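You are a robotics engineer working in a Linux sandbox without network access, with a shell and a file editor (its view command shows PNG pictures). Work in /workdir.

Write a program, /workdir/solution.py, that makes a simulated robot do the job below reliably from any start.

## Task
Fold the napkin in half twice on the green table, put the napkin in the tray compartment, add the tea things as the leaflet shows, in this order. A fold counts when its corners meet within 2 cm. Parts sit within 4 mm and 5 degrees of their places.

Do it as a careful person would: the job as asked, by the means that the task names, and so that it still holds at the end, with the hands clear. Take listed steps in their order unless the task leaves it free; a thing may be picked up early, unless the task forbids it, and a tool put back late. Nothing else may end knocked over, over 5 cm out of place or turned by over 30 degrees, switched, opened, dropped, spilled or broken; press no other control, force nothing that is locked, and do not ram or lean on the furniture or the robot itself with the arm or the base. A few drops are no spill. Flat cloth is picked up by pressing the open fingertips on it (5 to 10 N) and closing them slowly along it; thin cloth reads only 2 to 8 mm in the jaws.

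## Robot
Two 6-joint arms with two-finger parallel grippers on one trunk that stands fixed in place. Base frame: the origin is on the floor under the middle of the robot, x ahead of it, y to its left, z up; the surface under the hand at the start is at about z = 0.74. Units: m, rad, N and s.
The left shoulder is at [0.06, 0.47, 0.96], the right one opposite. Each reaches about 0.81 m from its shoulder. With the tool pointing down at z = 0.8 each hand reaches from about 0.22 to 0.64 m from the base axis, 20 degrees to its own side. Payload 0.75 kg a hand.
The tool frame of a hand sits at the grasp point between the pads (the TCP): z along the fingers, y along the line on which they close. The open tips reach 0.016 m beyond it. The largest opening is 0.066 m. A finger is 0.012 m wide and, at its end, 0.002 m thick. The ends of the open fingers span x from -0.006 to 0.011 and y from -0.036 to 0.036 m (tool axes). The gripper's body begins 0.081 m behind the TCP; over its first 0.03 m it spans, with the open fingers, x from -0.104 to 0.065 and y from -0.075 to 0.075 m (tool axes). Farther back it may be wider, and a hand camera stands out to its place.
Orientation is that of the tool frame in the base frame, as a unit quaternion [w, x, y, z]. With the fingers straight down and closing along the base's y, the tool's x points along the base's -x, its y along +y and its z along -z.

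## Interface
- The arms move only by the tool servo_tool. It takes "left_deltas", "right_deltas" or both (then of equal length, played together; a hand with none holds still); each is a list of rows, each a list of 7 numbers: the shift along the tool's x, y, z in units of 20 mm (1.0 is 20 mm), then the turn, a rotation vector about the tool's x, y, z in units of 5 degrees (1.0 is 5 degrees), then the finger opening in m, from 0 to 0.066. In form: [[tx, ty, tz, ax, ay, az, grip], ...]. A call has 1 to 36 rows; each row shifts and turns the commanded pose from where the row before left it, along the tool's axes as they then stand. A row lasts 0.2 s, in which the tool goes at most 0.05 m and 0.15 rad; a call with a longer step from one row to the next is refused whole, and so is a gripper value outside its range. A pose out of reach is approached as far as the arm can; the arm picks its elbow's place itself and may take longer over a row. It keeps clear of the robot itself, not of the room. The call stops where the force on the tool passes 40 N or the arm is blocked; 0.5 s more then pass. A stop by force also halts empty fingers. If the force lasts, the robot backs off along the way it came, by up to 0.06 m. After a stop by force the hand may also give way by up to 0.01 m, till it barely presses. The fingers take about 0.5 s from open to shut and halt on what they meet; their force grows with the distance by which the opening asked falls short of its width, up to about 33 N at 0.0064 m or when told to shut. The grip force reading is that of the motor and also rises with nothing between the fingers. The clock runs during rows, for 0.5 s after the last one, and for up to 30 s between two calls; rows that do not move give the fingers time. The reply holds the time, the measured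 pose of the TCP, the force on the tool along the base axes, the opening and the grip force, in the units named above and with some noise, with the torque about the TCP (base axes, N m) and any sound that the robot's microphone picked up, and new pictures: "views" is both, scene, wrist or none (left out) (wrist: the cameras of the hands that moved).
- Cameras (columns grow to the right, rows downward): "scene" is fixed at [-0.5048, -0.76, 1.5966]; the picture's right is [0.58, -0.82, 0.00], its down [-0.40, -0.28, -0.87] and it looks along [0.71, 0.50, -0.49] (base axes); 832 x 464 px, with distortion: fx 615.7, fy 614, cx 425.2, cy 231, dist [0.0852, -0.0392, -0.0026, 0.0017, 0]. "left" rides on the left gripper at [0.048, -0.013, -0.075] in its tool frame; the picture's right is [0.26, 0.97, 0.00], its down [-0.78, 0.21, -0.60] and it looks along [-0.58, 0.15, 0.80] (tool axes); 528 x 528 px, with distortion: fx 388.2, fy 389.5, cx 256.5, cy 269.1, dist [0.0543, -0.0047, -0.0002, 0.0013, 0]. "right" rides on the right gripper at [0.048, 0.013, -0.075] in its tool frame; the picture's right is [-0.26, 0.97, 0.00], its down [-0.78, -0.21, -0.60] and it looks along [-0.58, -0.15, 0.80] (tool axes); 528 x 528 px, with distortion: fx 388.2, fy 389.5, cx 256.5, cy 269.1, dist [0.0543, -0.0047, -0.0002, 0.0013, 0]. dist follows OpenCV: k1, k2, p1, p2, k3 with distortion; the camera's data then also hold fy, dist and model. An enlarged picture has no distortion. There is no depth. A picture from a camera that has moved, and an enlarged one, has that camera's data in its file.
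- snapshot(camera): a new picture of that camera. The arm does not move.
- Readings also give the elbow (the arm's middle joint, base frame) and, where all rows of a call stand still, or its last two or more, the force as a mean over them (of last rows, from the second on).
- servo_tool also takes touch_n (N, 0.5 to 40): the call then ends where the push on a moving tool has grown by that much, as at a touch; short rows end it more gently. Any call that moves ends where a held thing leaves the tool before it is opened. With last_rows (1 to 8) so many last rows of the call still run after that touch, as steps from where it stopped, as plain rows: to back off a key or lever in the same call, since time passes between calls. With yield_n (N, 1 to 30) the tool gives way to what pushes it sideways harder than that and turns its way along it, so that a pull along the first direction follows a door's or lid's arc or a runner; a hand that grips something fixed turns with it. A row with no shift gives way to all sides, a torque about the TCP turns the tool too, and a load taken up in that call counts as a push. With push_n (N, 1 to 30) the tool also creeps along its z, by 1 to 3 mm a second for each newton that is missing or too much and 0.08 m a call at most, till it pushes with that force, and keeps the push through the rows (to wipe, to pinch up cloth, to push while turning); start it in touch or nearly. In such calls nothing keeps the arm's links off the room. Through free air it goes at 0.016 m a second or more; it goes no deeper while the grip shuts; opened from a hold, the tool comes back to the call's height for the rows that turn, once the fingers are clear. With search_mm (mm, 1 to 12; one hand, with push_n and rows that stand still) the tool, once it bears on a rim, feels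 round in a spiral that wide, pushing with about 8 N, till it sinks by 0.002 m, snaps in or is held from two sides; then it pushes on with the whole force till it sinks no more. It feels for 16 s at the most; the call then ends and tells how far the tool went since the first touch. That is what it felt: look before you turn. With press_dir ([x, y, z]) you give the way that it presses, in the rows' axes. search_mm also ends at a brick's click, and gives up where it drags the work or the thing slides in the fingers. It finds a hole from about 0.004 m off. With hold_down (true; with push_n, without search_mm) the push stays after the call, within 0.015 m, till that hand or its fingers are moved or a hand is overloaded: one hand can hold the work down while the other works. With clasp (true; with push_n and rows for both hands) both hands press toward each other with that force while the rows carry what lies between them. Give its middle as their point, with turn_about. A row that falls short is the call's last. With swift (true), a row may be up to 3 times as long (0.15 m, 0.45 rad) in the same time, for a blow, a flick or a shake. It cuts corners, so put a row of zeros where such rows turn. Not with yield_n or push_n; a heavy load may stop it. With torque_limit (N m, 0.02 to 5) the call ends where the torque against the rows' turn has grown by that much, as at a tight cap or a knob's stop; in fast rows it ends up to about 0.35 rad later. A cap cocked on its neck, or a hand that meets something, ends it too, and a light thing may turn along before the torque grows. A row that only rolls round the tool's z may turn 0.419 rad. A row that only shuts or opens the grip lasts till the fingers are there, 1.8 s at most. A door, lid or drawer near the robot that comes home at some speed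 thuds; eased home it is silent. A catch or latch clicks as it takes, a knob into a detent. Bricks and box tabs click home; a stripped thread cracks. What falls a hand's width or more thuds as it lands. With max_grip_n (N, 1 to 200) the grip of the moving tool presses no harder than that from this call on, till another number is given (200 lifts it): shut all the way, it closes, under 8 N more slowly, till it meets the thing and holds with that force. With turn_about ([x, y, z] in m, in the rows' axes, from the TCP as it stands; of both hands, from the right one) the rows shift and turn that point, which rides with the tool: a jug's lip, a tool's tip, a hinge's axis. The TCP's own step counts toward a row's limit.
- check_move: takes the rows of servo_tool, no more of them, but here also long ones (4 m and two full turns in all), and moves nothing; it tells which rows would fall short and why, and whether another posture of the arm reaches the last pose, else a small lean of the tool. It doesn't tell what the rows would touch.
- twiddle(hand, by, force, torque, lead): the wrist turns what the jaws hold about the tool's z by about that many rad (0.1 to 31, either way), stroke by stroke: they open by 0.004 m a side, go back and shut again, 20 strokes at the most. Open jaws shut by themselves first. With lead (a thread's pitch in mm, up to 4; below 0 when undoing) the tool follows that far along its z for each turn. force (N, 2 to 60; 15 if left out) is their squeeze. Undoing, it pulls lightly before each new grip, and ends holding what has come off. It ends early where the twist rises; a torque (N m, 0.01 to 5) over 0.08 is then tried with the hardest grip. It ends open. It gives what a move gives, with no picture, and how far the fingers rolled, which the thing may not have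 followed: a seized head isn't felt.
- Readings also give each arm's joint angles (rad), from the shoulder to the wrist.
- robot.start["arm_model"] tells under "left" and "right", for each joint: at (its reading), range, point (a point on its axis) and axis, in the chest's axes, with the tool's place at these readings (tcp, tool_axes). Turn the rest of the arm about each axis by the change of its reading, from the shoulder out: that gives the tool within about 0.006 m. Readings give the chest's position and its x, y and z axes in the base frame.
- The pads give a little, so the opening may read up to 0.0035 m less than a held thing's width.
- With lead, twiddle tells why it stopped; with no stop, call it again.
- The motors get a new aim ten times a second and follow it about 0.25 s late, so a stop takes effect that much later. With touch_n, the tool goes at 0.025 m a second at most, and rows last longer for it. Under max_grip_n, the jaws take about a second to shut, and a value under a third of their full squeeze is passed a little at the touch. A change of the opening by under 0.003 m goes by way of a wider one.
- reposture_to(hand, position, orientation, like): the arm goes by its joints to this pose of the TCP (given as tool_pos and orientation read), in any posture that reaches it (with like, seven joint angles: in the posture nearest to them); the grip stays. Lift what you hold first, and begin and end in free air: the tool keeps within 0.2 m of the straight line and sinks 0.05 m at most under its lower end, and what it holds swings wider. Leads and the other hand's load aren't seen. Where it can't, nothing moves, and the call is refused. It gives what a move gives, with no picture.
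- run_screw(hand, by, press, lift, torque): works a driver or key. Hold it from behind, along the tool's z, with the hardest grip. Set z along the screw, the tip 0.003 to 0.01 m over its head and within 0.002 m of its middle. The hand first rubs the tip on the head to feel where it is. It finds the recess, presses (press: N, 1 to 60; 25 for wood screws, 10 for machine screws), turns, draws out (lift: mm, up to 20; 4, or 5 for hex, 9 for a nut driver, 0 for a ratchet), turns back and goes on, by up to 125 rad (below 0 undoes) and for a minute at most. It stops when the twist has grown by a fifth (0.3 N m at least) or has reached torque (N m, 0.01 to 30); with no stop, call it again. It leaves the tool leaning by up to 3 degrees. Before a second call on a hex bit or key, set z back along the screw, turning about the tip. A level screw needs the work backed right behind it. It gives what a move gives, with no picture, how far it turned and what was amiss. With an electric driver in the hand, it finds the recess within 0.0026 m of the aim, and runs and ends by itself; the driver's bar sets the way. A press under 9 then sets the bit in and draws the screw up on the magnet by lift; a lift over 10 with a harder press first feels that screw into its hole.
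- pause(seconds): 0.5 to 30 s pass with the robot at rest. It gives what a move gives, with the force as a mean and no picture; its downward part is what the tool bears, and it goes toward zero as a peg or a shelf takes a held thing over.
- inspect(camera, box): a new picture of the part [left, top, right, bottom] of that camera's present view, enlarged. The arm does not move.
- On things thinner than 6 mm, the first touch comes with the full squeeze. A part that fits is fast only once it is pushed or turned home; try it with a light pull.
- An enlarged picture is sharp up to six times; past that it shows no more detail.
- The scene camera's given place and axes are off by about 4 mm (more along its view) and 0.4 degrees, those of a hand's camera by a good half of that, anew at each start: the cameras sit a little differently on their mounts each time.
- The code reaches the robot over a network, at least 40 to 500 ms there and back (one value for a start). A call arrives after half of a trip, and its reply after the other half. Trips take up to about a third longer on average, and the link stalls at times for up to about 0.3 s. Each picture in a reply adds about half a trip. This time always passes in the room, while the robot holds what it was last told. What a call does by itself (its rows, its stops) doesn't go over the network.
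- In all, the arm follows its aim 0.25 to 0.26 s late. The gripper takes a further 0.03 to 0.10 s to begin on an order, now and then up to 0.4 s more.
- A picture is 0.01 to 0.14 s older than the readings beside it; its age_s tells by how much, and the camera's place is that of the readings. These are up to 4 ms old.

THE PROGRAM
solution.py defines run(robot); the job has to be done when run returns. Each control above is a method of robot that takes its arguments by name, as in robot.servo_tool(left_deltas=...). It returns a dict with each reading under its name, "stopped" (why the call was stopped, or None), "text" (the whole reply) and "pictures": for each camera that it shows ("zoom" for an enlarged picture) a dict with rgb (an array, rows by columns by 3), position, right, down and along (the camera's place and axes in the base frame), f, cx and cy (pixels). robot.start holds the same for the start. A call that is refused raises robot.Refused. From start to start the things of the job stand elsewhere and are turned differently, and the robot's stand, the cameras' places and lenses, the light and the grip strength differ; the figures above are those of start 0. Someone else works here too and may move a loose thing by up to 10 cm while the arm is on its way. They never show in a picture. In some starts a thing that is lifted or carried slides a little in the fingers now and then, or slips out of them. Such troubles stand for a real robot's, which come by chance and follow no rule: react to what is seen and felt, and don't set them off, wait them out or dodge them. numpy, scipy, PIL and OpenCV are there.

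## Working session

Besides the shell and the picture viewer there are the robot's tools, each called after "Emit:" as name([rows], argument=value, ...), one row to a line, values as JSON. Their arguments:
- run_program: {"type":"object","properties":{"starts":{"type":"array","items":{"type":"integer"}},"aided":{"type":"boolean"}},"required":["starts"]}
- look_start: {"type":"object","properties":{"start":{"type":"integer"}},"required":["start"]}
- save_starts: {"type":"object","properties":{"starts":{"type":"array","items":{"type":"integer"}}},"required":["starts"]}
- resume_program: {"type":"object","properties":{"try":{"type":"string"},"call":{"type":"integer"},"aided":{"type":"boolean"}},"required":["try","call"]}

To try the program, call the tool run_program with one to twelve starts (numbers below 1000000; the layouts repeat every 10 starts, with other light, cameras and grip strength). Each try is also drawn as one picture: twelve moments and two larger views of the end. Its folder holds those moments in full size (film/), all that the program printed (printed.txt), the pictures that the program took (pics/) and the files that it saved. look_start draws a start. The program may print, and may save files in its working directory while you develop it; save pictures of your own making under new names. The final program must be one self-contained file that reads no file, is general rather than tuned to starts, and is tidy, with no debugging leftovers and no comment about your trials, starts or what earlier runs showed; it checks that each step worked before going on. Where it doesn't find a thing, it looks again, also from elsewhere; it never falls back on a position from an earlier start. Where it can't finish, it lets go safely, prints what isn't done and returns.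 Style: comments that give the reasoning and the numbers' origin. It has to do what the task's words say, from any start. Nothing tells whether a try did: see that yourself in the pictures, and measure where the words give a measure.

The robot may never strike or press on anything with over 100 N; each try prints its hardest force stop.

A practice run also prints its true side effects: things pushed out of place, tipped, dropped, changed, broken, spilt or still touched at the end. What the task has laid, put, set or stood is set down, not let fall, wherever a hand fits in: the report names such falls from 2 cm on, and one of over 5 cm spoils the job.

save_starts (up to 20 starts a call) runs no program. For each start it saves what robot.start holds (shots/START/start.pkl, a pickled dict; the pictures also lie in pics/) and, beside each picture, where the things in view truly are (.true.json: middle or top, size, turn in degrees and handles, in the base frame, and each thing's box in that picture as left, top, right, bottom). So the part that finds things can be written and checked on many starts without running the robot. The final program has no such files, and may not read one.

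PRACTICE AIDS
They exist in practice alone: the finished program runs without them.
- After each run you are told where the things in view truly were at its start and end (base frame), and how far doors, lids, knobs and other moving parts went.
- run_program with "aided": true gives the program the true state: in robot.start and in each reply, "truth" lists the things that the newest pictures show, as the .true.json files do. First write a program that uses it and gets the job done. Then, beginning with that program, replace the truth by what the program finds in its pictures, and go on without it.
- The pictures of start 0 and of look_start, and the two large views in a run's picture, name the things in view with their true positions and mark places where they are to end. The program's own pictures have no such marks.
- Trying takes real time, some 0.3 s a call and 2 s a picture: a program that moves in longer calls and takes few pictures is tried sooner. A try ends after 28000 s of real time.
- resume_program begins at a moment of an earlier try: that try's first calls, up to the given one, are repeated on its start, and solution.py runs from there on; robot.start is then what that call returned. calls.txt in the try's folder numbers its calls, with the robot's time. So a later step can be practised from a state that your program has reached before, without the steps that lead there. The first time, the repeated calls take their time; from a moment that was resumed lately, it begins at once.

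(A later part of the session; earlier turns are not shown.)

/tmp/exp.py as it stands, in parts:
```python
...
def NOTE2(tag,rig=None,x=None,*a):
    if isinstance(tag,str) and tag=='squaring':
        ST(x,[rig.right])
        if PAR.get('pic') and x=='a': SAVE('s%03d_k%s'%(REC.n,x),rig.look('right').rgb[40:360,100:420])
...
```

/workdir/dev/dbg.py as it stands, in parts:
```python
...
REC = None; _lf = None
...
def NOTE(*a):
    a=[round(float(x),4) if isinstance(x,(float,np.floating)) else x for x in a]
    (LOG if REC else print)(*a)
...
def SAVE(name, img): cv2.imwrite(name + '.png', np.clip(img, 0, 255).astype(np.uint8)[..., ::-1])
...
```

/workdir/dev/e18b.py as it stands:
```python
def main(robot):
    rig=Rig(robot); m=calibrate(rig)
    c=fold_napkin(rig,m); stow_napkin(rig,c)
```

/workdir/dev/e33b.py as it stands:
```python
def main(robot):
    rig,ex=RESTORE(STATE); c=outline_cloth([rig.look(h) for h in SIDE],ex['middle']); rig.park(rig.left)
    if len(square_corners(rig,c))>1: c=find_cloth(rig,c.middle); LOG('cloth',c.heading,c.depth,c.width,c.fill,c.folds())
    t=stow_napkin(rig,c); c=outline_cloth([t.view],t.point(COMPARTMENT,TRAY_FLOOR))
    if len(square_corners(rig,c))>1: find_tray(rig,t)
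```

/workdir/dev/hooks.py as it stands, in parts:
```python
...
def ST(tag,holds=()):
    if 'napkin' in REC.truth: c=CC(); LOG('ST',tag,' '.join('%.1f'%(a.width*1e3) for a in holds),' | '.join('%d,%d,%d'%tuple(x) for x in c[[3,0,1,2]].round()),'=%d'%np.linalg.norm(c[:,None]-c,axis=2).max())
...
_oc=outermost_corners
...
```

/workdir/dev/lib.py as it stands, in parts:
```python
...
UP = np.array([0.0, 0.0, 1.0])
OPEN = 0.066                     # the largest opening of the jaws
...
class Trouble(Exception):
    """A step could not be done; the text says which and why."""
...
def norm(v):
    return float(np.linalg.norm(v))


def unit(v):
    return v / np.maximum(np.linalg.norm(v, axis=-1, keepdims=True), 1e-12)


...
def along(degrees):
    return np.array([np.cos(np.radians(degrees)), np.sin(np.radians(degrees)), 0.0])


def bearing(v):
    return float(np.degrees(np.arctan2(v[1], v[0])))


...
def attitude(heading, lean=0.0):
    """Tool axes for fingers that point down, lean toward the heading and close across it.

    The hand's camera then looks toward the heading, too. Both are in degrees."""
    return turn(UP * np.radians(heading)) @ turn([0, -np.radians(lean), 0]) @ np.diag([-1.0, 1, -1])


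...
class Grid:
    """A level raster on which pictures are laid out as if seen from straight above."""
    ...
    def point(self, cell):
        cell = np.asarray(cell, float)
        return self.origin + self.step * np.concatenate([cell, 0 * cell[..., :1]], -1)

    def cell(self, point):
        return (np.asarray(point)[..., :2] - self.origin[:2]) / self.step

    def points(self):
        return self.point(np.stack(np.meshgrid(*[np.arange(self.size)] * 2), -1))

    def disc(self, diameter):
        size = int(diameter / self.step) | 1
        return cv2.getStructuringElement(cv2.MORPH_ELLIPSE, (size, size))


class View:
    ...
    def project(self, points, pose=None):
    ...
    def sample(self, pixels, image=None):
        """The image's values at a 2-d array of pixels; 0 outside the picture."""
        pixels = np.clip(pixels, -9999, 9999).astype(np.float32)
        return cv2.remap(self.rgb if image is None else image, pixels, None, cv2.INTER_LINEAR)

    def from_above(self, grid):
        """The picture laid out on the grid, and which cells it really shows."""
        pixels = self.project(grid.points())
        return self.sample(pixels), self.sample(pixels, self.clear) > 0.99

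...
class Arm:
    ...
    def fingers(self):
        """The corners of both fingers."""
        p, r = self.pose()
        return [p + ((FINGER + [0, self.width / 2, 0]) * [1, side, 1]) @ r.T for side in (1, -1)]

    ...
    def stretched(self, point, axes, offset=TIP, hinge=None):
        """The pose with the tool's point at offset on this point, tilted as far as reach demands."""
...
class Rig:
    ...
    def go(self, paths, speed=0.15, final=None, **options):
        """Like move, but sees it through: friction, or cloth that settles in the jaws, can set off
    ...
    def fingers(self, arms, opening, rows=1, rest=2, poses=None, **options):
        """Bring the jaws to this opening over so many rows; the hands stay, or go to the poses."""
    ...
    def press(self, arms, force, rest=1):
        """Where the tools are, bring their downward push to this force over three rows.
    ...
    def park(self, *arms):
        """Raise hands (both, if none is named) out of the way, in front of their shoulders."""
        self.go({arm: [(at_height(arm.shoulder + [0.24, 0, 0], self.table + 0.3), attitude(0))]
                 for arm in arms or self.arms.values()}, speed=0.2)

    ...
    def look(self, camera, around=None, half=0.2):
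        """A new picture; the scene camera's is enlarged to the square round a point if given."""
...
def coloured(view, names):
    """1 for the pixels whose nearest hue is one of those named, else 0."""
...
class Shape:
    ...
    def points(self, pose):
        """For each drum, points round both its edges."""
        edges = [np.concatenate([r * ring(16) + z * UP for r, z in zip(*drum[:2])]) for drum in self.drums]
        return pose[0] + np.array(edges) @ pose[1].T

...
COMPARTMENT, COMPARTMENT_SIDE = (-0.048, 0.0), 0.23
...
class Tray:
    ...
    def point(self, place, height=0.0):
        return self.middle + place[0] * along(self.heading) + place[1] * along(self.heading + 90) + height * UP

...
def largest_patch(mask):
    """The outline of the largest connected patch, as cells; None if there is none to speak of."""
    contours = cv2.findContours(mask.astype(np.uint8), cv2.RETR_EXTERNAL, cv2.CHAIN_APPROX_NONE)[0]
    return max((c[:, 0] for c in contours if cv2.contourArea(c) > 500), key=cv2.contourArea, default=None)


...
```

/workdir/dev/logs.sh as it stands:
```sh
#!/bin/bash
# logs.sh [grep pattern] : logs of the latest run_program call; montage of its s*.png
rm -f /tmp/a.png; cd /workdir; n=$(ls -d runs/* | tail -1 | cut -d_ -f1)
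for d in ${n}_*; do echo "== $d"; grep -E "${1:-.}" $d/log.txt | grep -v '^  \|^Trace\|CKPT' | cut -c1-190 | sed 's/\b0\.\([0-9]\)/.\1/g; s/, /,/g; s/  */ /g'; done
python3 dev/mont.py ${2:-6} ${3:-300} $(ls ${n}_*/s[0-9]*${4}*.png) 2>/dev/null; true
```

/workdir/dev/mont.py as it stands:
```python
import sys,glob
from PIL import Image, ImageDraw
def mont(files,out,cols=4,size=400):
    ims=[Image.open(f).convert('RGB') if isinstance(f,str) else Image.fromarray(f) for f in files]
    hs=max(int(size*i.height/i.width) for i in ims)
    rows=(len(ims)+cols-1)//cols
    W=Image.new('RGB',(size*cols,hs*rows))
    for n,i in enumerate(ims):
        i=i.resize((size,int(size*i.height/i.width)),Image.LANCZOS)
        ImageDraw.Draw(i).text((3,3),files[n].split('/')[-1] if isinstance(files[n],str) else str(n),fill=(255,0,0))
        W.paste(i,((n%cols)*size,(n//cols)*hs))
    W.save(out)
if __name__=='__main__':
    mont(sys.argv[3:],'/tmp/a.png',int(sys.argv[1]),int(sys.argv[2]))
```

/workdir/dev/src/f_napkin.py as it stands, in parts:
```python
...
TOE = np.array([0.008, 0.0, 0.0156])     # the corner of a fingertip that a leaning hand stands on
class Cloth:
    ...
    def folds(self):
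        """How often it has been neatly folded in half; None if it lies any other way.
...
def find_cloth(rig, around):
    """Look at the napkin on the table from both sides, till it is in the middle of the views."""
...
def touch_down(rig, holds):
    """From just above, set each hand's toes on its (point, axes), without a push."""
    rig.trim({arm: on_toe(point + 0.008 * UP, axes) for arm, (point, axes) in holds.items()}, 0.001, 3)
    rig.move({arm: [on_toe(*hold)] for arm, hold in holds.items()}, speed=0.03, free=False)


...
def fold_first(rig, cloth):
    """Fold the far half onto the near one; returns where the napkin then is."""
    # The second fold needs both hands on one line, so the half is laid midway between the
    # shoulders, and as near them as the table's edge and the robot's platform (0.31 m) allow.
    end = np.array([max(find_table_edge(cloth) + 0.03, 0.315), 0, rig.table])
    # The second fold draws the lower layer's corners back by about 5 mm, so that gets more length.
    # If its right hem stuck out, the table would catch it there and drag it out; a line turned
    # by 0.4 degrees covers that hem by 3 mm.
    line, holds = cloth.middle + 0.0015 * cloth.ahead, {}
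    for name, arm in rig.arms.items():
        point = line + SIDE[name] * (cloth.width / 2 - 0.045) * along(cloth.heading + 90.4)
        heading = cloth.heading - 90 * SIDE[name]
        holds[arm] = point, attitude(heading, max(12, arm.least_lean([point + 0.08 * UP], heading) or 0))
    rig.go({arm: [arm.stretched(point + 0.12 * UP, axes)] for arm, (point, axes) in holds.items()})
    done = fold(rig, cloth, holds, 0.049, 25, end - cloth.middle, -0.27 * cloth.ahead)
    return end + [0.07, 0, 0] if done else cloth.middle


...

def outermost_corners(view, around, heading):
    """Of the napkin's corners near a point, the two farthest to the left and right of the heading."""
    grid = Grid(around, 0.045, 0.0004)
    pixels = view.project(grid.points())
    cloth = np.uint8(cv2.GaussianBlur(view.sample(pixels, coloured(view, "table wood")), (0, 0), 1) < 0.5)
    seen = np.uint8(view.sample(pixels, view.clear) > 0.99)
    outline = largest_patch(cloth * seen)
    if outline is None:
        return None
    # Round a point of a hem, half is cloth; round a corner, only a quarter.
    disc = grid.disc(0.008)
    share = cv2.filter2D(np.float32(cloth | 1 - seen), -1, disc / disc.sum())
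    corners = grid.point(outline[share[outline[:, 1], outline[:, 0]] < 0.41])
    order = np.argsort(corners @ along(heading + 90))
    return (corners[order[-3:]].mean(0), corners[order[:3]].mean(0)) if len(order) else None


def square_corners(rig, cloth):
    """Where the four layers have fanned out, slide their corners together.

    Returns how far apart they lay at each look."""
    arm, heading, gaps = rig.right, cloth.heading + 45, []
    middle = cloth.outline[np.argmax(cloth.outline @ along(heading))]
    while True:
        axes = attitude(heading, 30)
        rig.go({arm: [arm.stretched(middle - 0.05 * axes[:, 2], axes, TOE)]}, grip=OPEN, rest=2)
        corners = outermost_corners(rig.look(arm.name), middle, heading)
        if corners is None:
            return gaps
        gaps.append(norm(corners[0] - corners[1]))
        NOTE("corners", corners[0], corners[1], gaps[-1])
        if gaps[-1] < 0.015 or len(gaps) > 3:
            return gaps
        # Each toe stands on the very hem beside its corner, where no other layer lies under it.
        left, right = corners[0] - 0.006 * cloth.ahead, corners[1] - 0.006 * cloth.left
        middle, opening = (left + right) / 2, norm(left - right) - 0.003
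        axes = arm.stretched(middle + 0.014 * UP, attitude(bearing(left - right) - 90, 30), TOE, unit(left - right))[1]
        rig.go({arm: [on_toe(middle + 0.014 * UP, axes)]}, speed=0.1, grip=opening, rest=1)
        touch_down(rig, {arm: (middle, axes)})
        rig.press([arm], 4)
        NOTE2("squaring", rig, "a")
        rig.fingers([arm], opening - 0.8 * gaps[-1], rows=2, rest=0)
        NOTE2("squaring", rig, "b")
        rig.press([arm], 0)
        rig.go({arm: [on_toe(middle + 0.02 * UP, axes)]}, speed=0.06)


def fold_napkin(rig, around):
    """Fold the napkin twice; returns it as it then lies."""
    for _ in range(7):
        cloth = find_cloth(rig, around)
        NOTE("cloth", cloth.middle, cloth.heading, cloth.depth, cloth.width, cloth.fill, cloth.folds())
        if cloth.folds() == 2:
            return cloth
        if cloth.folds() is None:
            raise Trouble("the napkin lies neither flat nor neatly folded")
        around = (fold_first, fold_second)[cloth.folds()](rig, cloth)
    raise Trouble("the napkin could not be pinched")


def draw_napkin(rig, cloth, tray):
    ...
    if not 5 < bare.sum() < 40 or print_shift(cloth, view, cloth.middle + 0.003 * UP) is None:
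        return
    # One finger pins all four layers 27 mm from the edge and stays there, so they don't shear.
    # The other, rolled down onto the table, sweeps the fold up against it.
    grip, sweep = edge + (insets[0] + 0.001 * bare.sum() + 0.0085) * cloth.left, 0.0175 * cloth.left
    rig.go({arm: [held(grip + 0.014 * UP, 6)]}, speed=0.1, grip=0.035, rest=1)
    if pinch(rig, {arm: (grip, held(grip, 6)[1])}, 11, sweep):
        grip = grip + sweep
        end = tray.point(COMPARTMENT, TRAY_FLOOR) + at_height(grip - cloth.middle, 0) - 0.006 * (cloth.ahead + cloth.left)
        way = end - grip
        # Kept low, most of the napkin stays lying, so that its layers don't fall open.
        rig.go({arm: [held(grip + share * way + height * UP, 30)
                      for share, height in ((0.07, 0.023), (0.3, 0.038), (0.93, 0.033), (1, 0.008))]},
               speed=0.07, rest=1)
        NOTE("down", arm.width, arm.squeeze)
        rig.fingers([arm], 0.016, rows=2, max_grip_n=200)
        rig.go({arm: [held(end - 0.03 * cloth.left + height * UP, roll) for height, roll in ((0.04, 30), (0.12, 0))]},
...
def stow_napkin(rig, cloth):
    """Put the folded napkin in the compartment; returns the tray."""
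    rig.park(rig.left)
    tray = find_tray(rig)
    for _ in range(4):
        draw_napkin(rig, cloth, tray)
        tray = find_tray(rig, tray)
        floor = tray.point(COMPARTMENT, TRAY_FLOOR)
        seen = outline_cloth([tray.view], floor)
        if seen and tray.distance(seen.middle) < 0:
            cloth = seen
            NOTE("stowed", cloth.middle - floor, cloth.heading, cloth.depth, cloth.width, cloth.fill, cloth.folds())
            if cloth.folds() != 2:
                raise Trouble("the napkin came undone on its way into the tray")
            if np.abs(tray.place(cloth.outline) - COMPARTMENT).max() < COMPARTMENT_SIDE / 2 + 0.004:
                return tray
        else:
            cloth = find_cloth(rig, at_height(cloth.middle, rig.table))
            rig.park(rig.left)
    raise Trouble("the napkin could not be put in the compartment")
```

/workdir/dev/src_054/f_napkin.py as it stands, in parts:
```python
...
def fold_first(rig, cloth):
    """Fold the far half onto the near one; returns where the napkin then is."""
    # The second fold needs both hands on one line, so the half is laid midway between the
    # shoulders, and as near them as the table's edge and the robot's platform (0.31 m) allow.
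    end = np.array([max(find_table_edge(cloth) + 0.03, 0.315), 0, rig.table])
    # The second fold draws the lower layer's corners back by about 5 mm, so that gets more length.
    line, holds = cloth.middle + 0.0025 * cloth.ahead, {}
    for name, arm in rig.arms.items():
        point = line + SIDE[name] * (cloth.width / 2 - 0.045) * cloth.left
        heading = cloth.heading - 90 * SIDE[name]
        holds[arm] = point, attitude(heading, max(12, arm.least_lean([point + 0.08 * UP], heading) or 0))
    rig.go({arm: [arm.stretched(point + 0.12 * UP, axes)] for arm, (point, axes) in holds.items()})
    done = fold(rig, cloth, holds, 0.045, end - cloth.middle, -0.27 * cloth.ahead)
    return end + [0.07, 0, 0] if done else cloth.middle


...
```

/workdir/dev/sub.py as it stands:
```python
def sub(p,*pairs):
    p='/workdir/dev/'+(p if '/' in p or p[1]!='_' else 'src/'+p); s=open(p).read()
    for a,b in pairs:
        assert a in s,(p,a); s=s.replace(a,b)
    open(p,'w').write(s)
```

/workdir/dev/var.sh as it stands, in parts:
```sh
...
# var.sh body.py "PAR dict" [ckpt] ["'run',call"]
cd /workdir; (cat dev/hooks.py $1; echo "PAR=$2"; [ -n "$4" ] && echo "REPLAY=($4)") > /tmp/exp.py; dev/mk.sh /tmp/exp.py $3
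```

```bash
cd /workdir; dev/logs.sh 'ST|corners|cloth|stowed|Err|Troub' 5 300
```

```text
== runs/061_start43
[77 128s] ST look 427,48,2 | 416,57,4 | 432,40,1 | 437,40,0 =27
[77 128s] corners [.4146 .0603 .7414] [.4357 .0395 .7414] .0296
[81 132s] ST a 35.0 427,48,2 | 416,57,4 | 433,40,1 | 438,41,0 =27
[83 135s] ST b 9.6 424,48,0 | 412,57,4 | 428,46,1 | 431,48,0 =21
[87 139s] ST look 423,51,0 | 412,58,5 | 428,47,1 | 431,47,0 =22
[87 139s] corners [.4121 .0617 .7414] [.4293 .0473 .7414] .0224
[93 146s] ST a 27.8 423,51,0 | 412,58,5 | 428,47,0 | 431,47,0 =22
[95 148s] ST b 8.2 418,54,0 | 407,59,4 | 420,53,0 | 424,54,0 =18
[99 152s] ST look 417,55,2 | 406,59,6 | 421,53,1 | 424,54,0 =19
[99 152s] corners [.4073 .0646 .7414] [.4223 .0534 .7414] .0187
[105 159s] ST a 24.0 417,55,2 | 406,59,6 | 421,53,1 | 424,54,0 =19
[107 165s] ST b 8.2 412,58,0 | 401,63,5 | 415,58,1 | 418,59,0 =18
[111 169s] ST look 412,59,2 | 401,63,6 | 415,58,1 | 419,59,0 =19
[111 169s] corners [.4018 .0683 .7414] [.4169 .0588 .7414] .0178
[114 173s] cloth 14.886269569396973 .1450757523024841 .14869683831747382 .9252604399352123 2
[132 206s] stowed [-.0116 .0055 0. ] 16.2602 .1534 .1564 .9102 2
[134 210s] ST look 455,-228,7 | 441,-222,11 | 457,-228,7 | 462,-227,6 =22
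[134 210s] corners [ .4436 -.2162 .7474] [ .4631 -.2269 .7474] .0222
[138 215s] ST a 27.6 455,-227,6 | 442,-221,8 | 458,-228,7 | 463,-226,6 =21
[140 216s] ST b 12.8 452,-225,6 | 439,-220,10 | 454,-225,6 | 456,-224,6 =17
[144 221s] ST look 451,-224,7 | 438,-219,11 | 453,-225,7 | 454,-223,6 =17
[144 221s] corners [ .4407 -.2136 .7474] [ .4559 -.2227 .7474] .0177
[149 227s] ST a 23.0 452,-225,6 | 440,-222,8 | 455,-226,6 | 457,-225,6 =17
[151 229s] ST b 3.6 449,-225,6 | 438,-221,6 | 448,-223,6 | 449,-221,6 =11
[155 233s] ST look 448,-224,7 | 437,-218,8 | 448,-223,6 | 450,-221,6 =13
[155 233s] corners [ .4501 -.2209 .7474] [ .4511 -.2217 .7474] .0013
```

View /tmp/a.png

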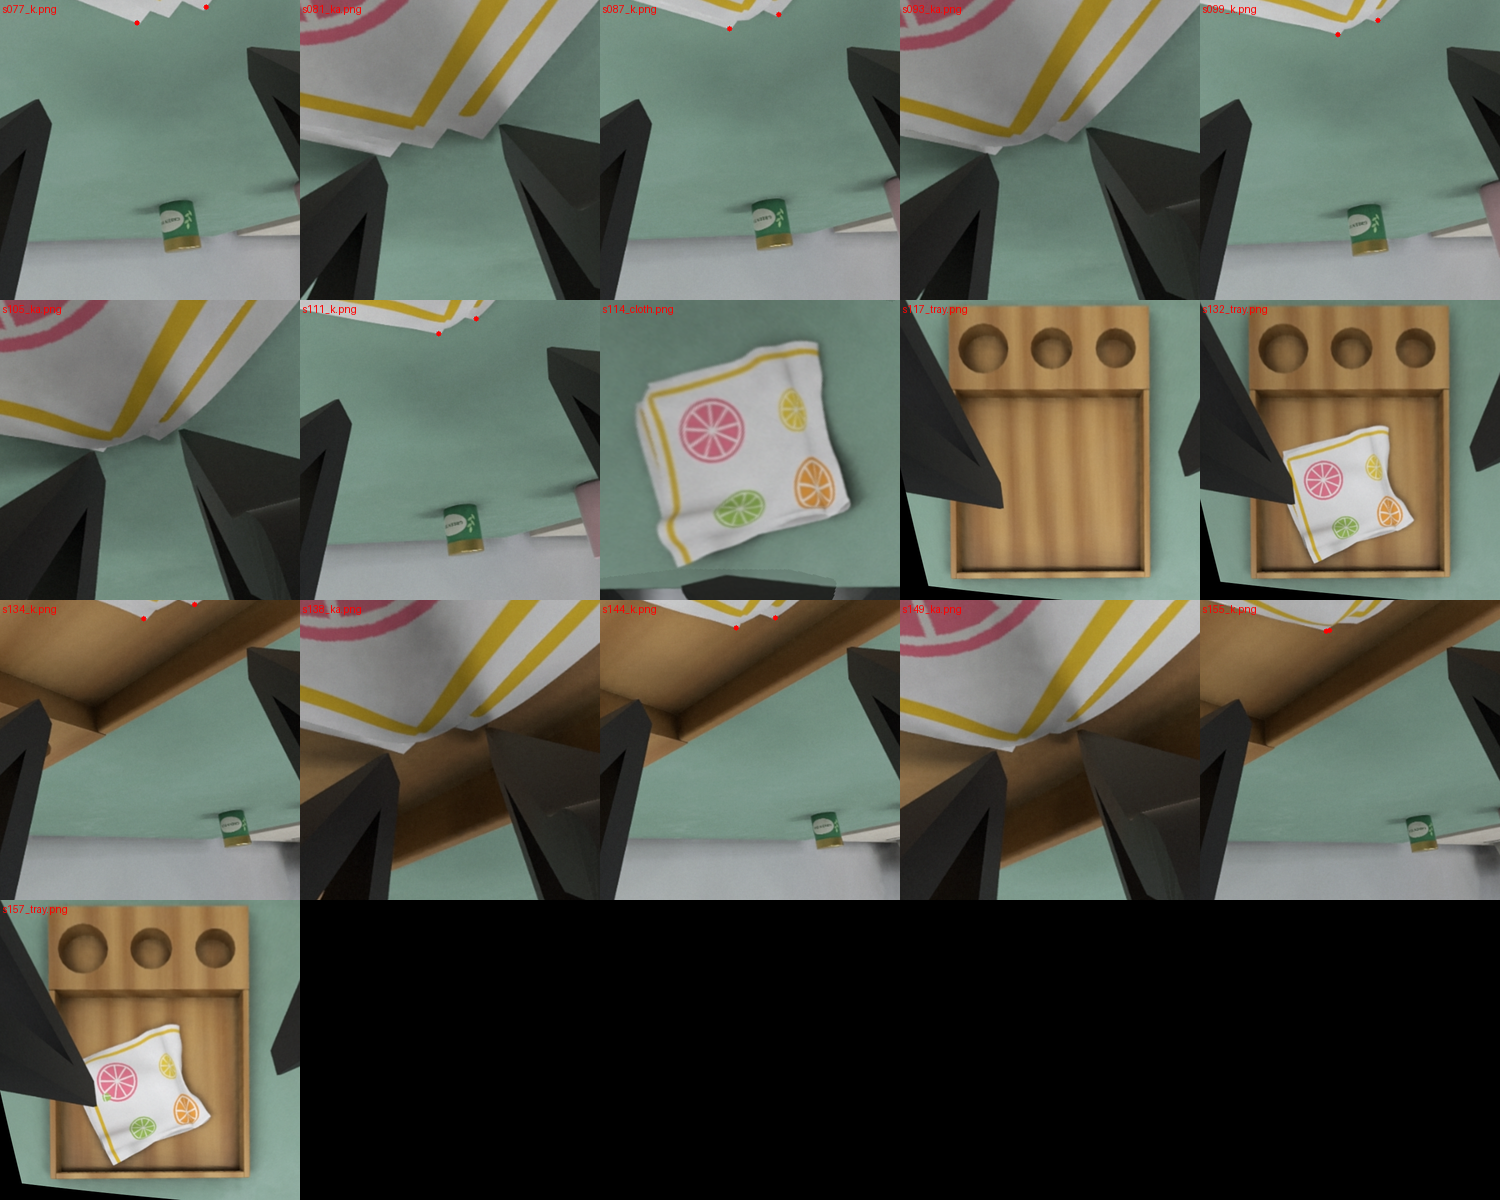

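```bash
cd /workdir/dev; python3 - <<'E'
from sub import sub
sub('f_napkin.py',
('def outermost_corners(view, around, heading):','def outermost_corners(views, around, heading):'),
('''    pixels = view.project(grid.points())
    cloth = np.uint8(cv2.GaussianBlur(view.sample(pixels, coloured(view, "table wood")), (0, 0), 1) < 0.5)
    seen = np.uint8(view.sample(pixels, view.clear) > 0.99)
    outline = largest_patch(cloth * seen)
''','''    bare = np.max([view.sample(view.project(grid.points()), coloured(view, "table wood") * view.clear)
                   for view in views], 0)
    cloth = np.float32(cv2.GaussianBlur(bare, (0, 0), 1) < 0.5)
    outline = largest_patch(cloth)
'''),
('cv2.filter2D(np.float32(cloth | 1 - seen), -1,','cv2.filter2D(cloth, -1,'),
('''        axes = attitude(heading, 30)
        rig.go({arm: [arm.stretched(middle - 0.05 * axes[:, 2], axes, TOE)]}, grip=OPEN, rest=2)
        corners = outermost_corners(rig.look(arm.name), middle, heading)
''','''        views = []
        for side in (-40, 40):   # seen along its length, a hem is in its true place even if it stands up
            over = middle + 0.03 * along(heading + side) + 0.06 * UP
            rig.go({arm: [arm.stretched(over, attitude(heading + side, 10), TOE)]}, grip=OPEN, rest=2)
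            views.append(rig.look(arm.name))
        corners = outermost_corners(views, middle, heading)
'''),
('''        left, right = corners[0] - 0.006 * cloth.ahead, corners[1] - 0.006 * cloth.left
''','''        left, right = (corner - 0.0065 * along(heading + side) for corner, side in zip(corners, (-32, 32)))
'''))
E
python3 - <<'E'
s=open('hooks.py').read()
s=s[:s.index('def outermost_corners')]+'''def outermost_corners(views,m,h):
    r=_oc(views,m,h); ST('look'); g=Grid(m-.01*along(h),.04,.00025); im=np.mean([v.from_above(g)[0] for v in views],0)
    for p in r or []: cv2.circle(im,tuple(int(x) for x in g.cell(p).round()),3,(255,0,0),-1)
    SAVE('s%03d_k'%REC.n,np.rot90(im,1)[:,::-1]); return r
'''
open('hooks.py','w').write(s)
E
cd ..; dev/var.sh dev/e33b.py "dict(pic=1)" runs/059_start43/ckpt_n72.txt
```

```text
(no output)
```

Emit:
resume_program(try="059_start43", call=72, aided=true)

```text
start 43: the program ran to its end; ended at 207 s after 56 calls; force stops 0; side effects: none; picture: runs/062_start43/film.png
truly, at the start (base frame, m): napkin middle [0.474, 0.04, 0.74], its own corners [[0.306, 0.191, 0.74], [0.323, -0.128, 0.74], [0.642, -0.112, 0.74], [0.625, 0.208, 0.74]], 100% lying open; green table top [0.614, 0.0, 0.74], turned -90.0 degrees; tray compartment top [0.418, -0.315, 0.746], turned -90.0 degrees; pink tea beaker middle [0.556, 0.407, 0.785], turned -96.0 degrees; steel tea strainer middle [0.455, 0.405, 0.773], turned -81.0 degrees; panda lid middle [0.361, 0.439, 0.759], turned -78.0 degrees; green tea caddy middle [0.702, 0.286, 0.771], turned -100.0 degrees; yellow sugar pot middle [0.455, 0.327, 0.766], turned -74.0 degrees; yellow sugar lid middle [0.329, 0.306, 0.755], turned -61.0 degrees
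truly, at the end (base frame, m): napkin middle [0.409, -0.314, 0.751], its own corners [[0.464, -0.232, 0.746], [0.468, -0.238, 0.746], [0.466, -0.234, 0.746], [0.466, -0.238, 0.747]], 19% lying open; green table top [0.614, 0.0, 0.74], turned -90.0 degrees; tray compartment top [0.418, -0.315, 0.746], turned -90.0 degrees; pink tea beaker middle [0.556, 0.407, 0.785], turned -96.0 degrees; steel tea strainer middle [0.455, 0.405, 0.773], turned -81.0 degrees; panda lid middle [0.361, 0.439, 0.759], turned -78.0 degrees; yellow sugar pot middle [0.455, 0.327, 0.766], turned -74.0 degrees; yellow sugar lid middle [0.329, 0.306, 0.755], turned -61.0 degrees; bamboo tea tray middle [0.466, -0.315, 0.752], turned -90.0 degrees
```

```bash
cd /workdir; dev/logs.sh 'ST|corners|cloth|stowed|Err|Troub' 6 250
```

```text
== runs/062_start43
[79 131s] ST look 427,48,2 | 416,57,4 | 432,40,1 | 437,40,0 =27
[79 131s] corners [.4438 .0519 .7414] [.4446 .0507 .7414] .0014
[96 162s] stowed [-.0139 -.0029 0. ] 7.9435 .1559 .1531 .9275 2
[100 169s] ST look 463,-236,8 | 453,-229,10 | 469,-245,7 | 472,-241,6 =22
[100 169s] corners [ .4529 -.2263 .7474] [ .4723 -.2375 .7474] .0225
[106 177s] ST a 26.0 463,-236,8 | 452,-228,6 | 469,-245,7 | 472,-241,6 =24
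[108 179s] ST b 11.2 463,-239,7 | 458,-232,6 | 470,-243,6 | 465,-237,6 =16
[114 187s] ST look 465,-237,6 | 459,-232,8 | 470,-243,6 | 464,-237,6 =15
[114 187s] corners [ .4583 -.2305 .7474] [ .4711 -.2425 .7474] .0175
[118 194s] ST a 21.0 468,-235,6 | 461,-231,6 | 473,-242,6 | 467,-235,6 =16
[120 195s] ST b 6.6 467,-240,7 | 465,-234,6 | 468,-238,6 | 465,-234,6 =6
[126 203s] ST look 466,-238,7 | 464,-232,6 | 468,-238,6 | 466,-234,6 =7
[126 203s] corners [ .4632 -.2331 .7474] [ .4677 -.2353 .7474] .005
```

View /tmp/a.png

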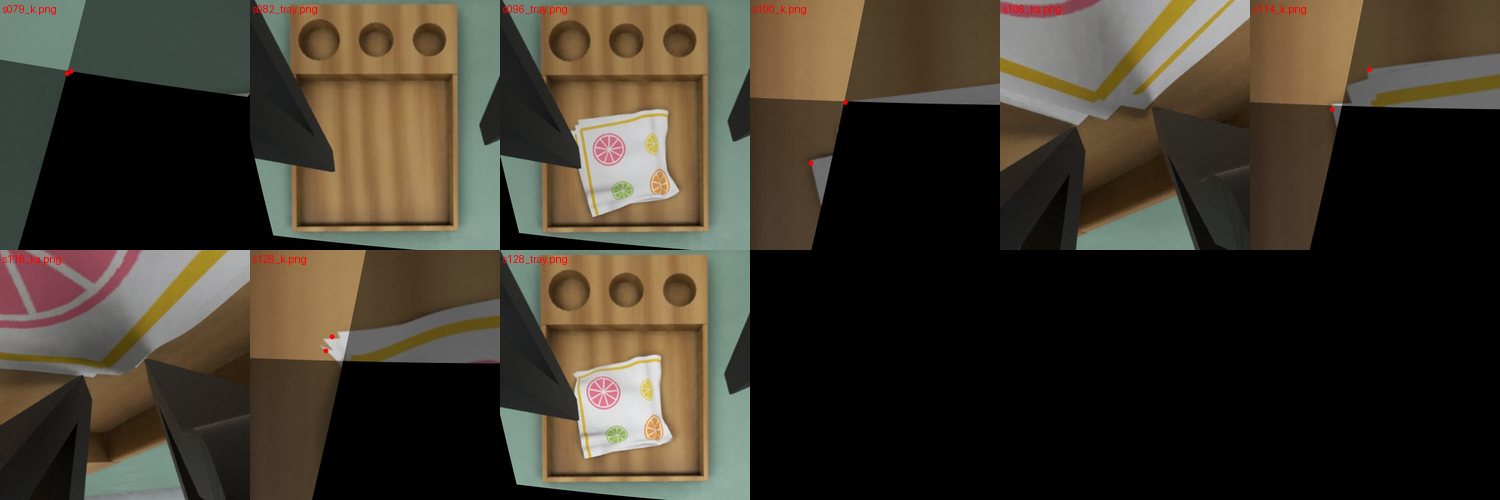

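```bash
cd /workdir/dev; python3 - <<'E'
from sub import sub
sub('f_napkin.py',
('''    bare = np.max([view.sample(view.project(grid.points()), coloured(view, "table wood") * view.clear)
                   for view in views], 0)
    cloth = np.float32(cv2.GaussianBlur(bare, (0, 0), 1) < 0.5)
    outline = largest_patch(cloth)
''','''    bare, seen = np.max([[view.sample(view.project(grid.points()), mask * view.clear)
                          for mask in (coloured(view, "table wood"), 1)] for view in views], 0)
    cloth = np.float32(cv2.GaussianBlur(bare, (0, 0), 1) < 0.5)
    outline = largest_patch(cloth)
'''),
('''    share = cv2.filter2D(cloth, -1, disc / disc.sum())
    corners = grid.point(outline[share[outline[:, 1], outline[:, 0]] < 0.41])
''','''    sharp = (cv2.filter2D(cloth, -1, disc / disc.sum()) < 0.41) & (cv2.erode(seen, disc) > 0.99)
    corners = grid.point(outline[sharp[outline[:, 1], outline[:, 0]]])
'''),
('middle + 0.03 * along(heading + side) + 0.06 * UP','middle - 0.035 * along(heading + side) + 0.07 * UP'))
E
cd ..; dev/var.sh dev/e33b.py "dict(pic=1)" runs/059_start43/ckpt_n72.txt
```

```text
(no output)
```

Emit:
resume_program(try="059_start43", call=72, aided=true)

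```text
start 43: the program ran to its end; ended at 193 s after 45 calls; force stops 0; side effects: none; picture: runs/063_start43/film.png
truly, at the start (base frame, m): napkin middle [0.474, 0.04, 0.74], its own corners [[0.306, 0.191, 0.74], [0.323, -0.128, 0.74], [0.642, -0.112, 0.74], [0.625, 0.208, 0.74]], 100% lying open; green table top [0.614, 0.0, 0.74], turned -90.0 degrees; tray compartment top [0.418, -0.315, 0.746], turned -90.0 degrees; pink tea beaker middle [0.556, 0.407, 0.785], turned -96.0 degrees; steel tea strainer middle [0.455, 0.405, 0.773], turned -81.0 degrees; panda lid middle [0.361, 0.439, 0.759], turned -78.0 degrees; green tea caddy middle [0.702, 0.286, 0.771], turned -100.0 degrees; yellow sugar pot middle [0.455, 0.327, 0.766], turned -74.0 degrees; yellow sugar lid middle [0.329, 0.306, 0.755], turned -61.0 degrees
truly, at the end (base frame, m): napkin middle [0.399, -0.313, 0.749], its own corners [[0.448, -0.226, 0.754], [0.454, -0.236, 0.75], [0.451, -0.226, 0.746], [0.456, -0.23, 0.75]], 20% lying open; green table top [0.614, 0.0, 0.74], turned -90.0 degrees; tray compartment top [0.418, -0.315, 0.746], turned -90.0 degrees; pink tea beaker middle [0.556, 0.407, 0.785], turned -96.0 degrees; steel tea strainer middle [0.455, 0.405, 0.773], turned -81.0 degrees; panda lid middle [0.361, 0.439, 0.759], turned -78.0 degrees; green tea caddy middle [0.702, 0.286, 0.771], turned -100.0 degrees; yellow sugar pot middle [0.455, 0.327, 0.766], turned -74.0 degrees; yellow sugar lid middle [0.329, 0.306, 0.755], turned -61.0 degrees; bamboo tea tray middle [0.466, -0.315, 0.752], turned -90.0 degrees; tea tray leaflet middle [0.793, -0.406, 0.873], turned -97.0 degrees
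```

```bash
cd /workdir; dev/logs.sh 'ST|corners|cloth|stowed|Err|Troub' 6 250
```

```text
== runs/063_start43
[79 131s] ST look 427,48,2 | 416,57,4 | 432,40,1 | 437,40,0 =27
[79 131s] corners [.4138 .0579 .7414] [.4354 .0395 .7414] .0284
[85 140s] ST a 32.0 427,48,3 | 415,57,0 | 432,40,1 | 437,40,0 =27
[87 141s] ST b 8.6 423,45,4 | 424,48,0 | 428,40,1 | 428,48,0 =9
[93 150s] ST look 429,47,6 | 424,50,9 | 429,40,6 | 429,46,0 =11
[93 150s] corners [.426 .0512 .7414] [.4301 .0464 .7414] .0063
[96 154s] cloth 7.199233531951904 .14449391809071715 .14542337422098206 .93707186506707 2
[113 186s] stowed [-.0155 .0052 0. ] 12.5288 .1496 .1519 .9322 2
[117 193s] ST look 456,-230,10 | 448,-226,14 | 454,-236,10 | 451,-226,6 =12
[117 193s] corners [ .4513 -.2241 .7474] [ .4584 -.2301 .7474] .0093
```

View /tmp/a.png

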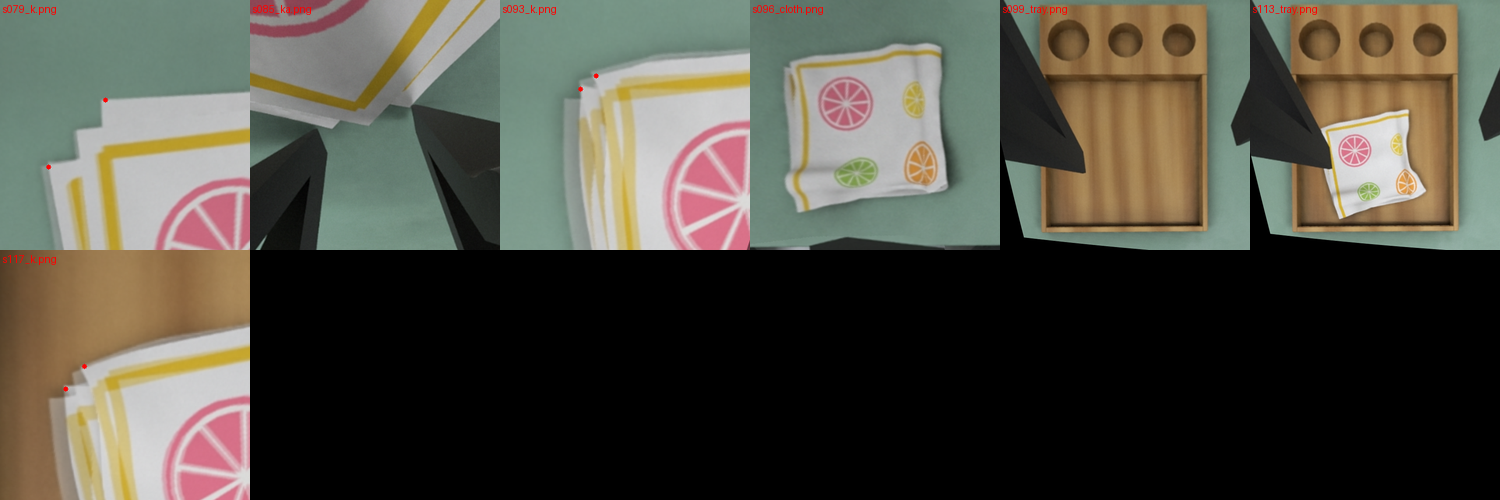

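```bash
cd /workdir/dev; python3 - <<'E'
from sub import sub
s=open('src/f_napkin.py').read()
a,b=s.index('def square_corners'),s.index('def fold_napkin')
s=s[:a]+'''def square_corners(rig, cloth):
    """Slide the four corners together if the layers have fanned out; returns whether they had."""
    arm, heading, gaps = rig.right, cloth.heading + 45, []
    middle = cloth.outline[np.argmax(cloth.outline @ along(heading))]
    for tries_left in range(4, -1, -1):
        views = []
        for side in (-40, 40):   # seen along its length, a hem is in its true place even if it stands up
            over = middle - 0.035 * along(heading + side) + 0.07 * UP
            rig.go({arm: [arm.stretched(over, attitude(heading + side, 10), TOE)]}, grip=OPEN, rest=2)
            views.append(rig.look(arm.name))
        corners = outermost_corners(views, middle, heading)
        if corners is None:
            middle = middle + 0.015 * along(heading + 90 * tries_left)
            continue
        gaps.append(norm(corners[0] - corners[1]))
        NOTE("corners", corners[0], corners[1], gaps[-1])
        if gaps[-1] < 0.015 or not tries_left:   # 5 mm are kept in hand for what the outline doesn't show
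            break
        # Each toe stands on the very hem beside its corner, where no other layer lies under it,
        # and the lean keeps the heels off the upper layers.
        left, right = (corner - 0.0065 * along(heading + side) for corner, side in zip(corners, (-32, 32)))
        middle, opening = (left + right) / 2, min(norm(left - right) - 0.003, OPEN)
        over = arm.stretched(middle + 0.016 * UP, attitude(bearing(left - right) - 90, 30), TOE, unit(left - right))
        rig.go({arm: [over]}, speed=0.1, grip=opening, rest=1)
        touch_down(rig, {arm: (middle, over[1])})
        rig.press([arm], 4)
        NOTE2("squaring", rig, "a")
        rig.fingers([arm], opening - 0.8 * gaps[-1], rows=2, rest=0)
        NOTE2("squaring", rig, "b")
        rig.press([arm], 0)
        rig.go({arm: [over]}, speed=0.06)
    if not gaps or gaps[-1] > 0.02:
        raise Trouble("the napkin's corners are not seen to meet")
    return len(gaps) > 1


'''+s[b:]
open('src/f_napkin.py','w').write(s)
sub('f_napkin.py',
('''        if cloth.folds() == 2:
            return cloth
''','''        if cloth.folds() == 2:
            rig.park(rig.left)
            return find_cloth(rig, cloth.middle) if square_corners(rig, cloth) else cloth
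'''),
('''< COMPARTMENT_SIDE / 2 + 0.004:
''','''< COMPARTMENT_SIDE / 2 + 0.004:
                square_corners(rig, cloth)
'''),
(' - 0.006 * (cloth.ahead + cloth.left)',' - 0.008 * cloth.left'),
('holds, 0.049, 25','holds, 0.045, 25'),('0.0015 * cloth.ahead','0.0025 * cloth.ahead'),('90.4','90.3'),('by 0.4 degrees covers that hem by 3 mm','by 0.3 degrees covers that hem by 2 mm'))
E
cd ..; dev/var.sh dev/e18b.py "dict(pic=1)"
```

```text
(no output)
```

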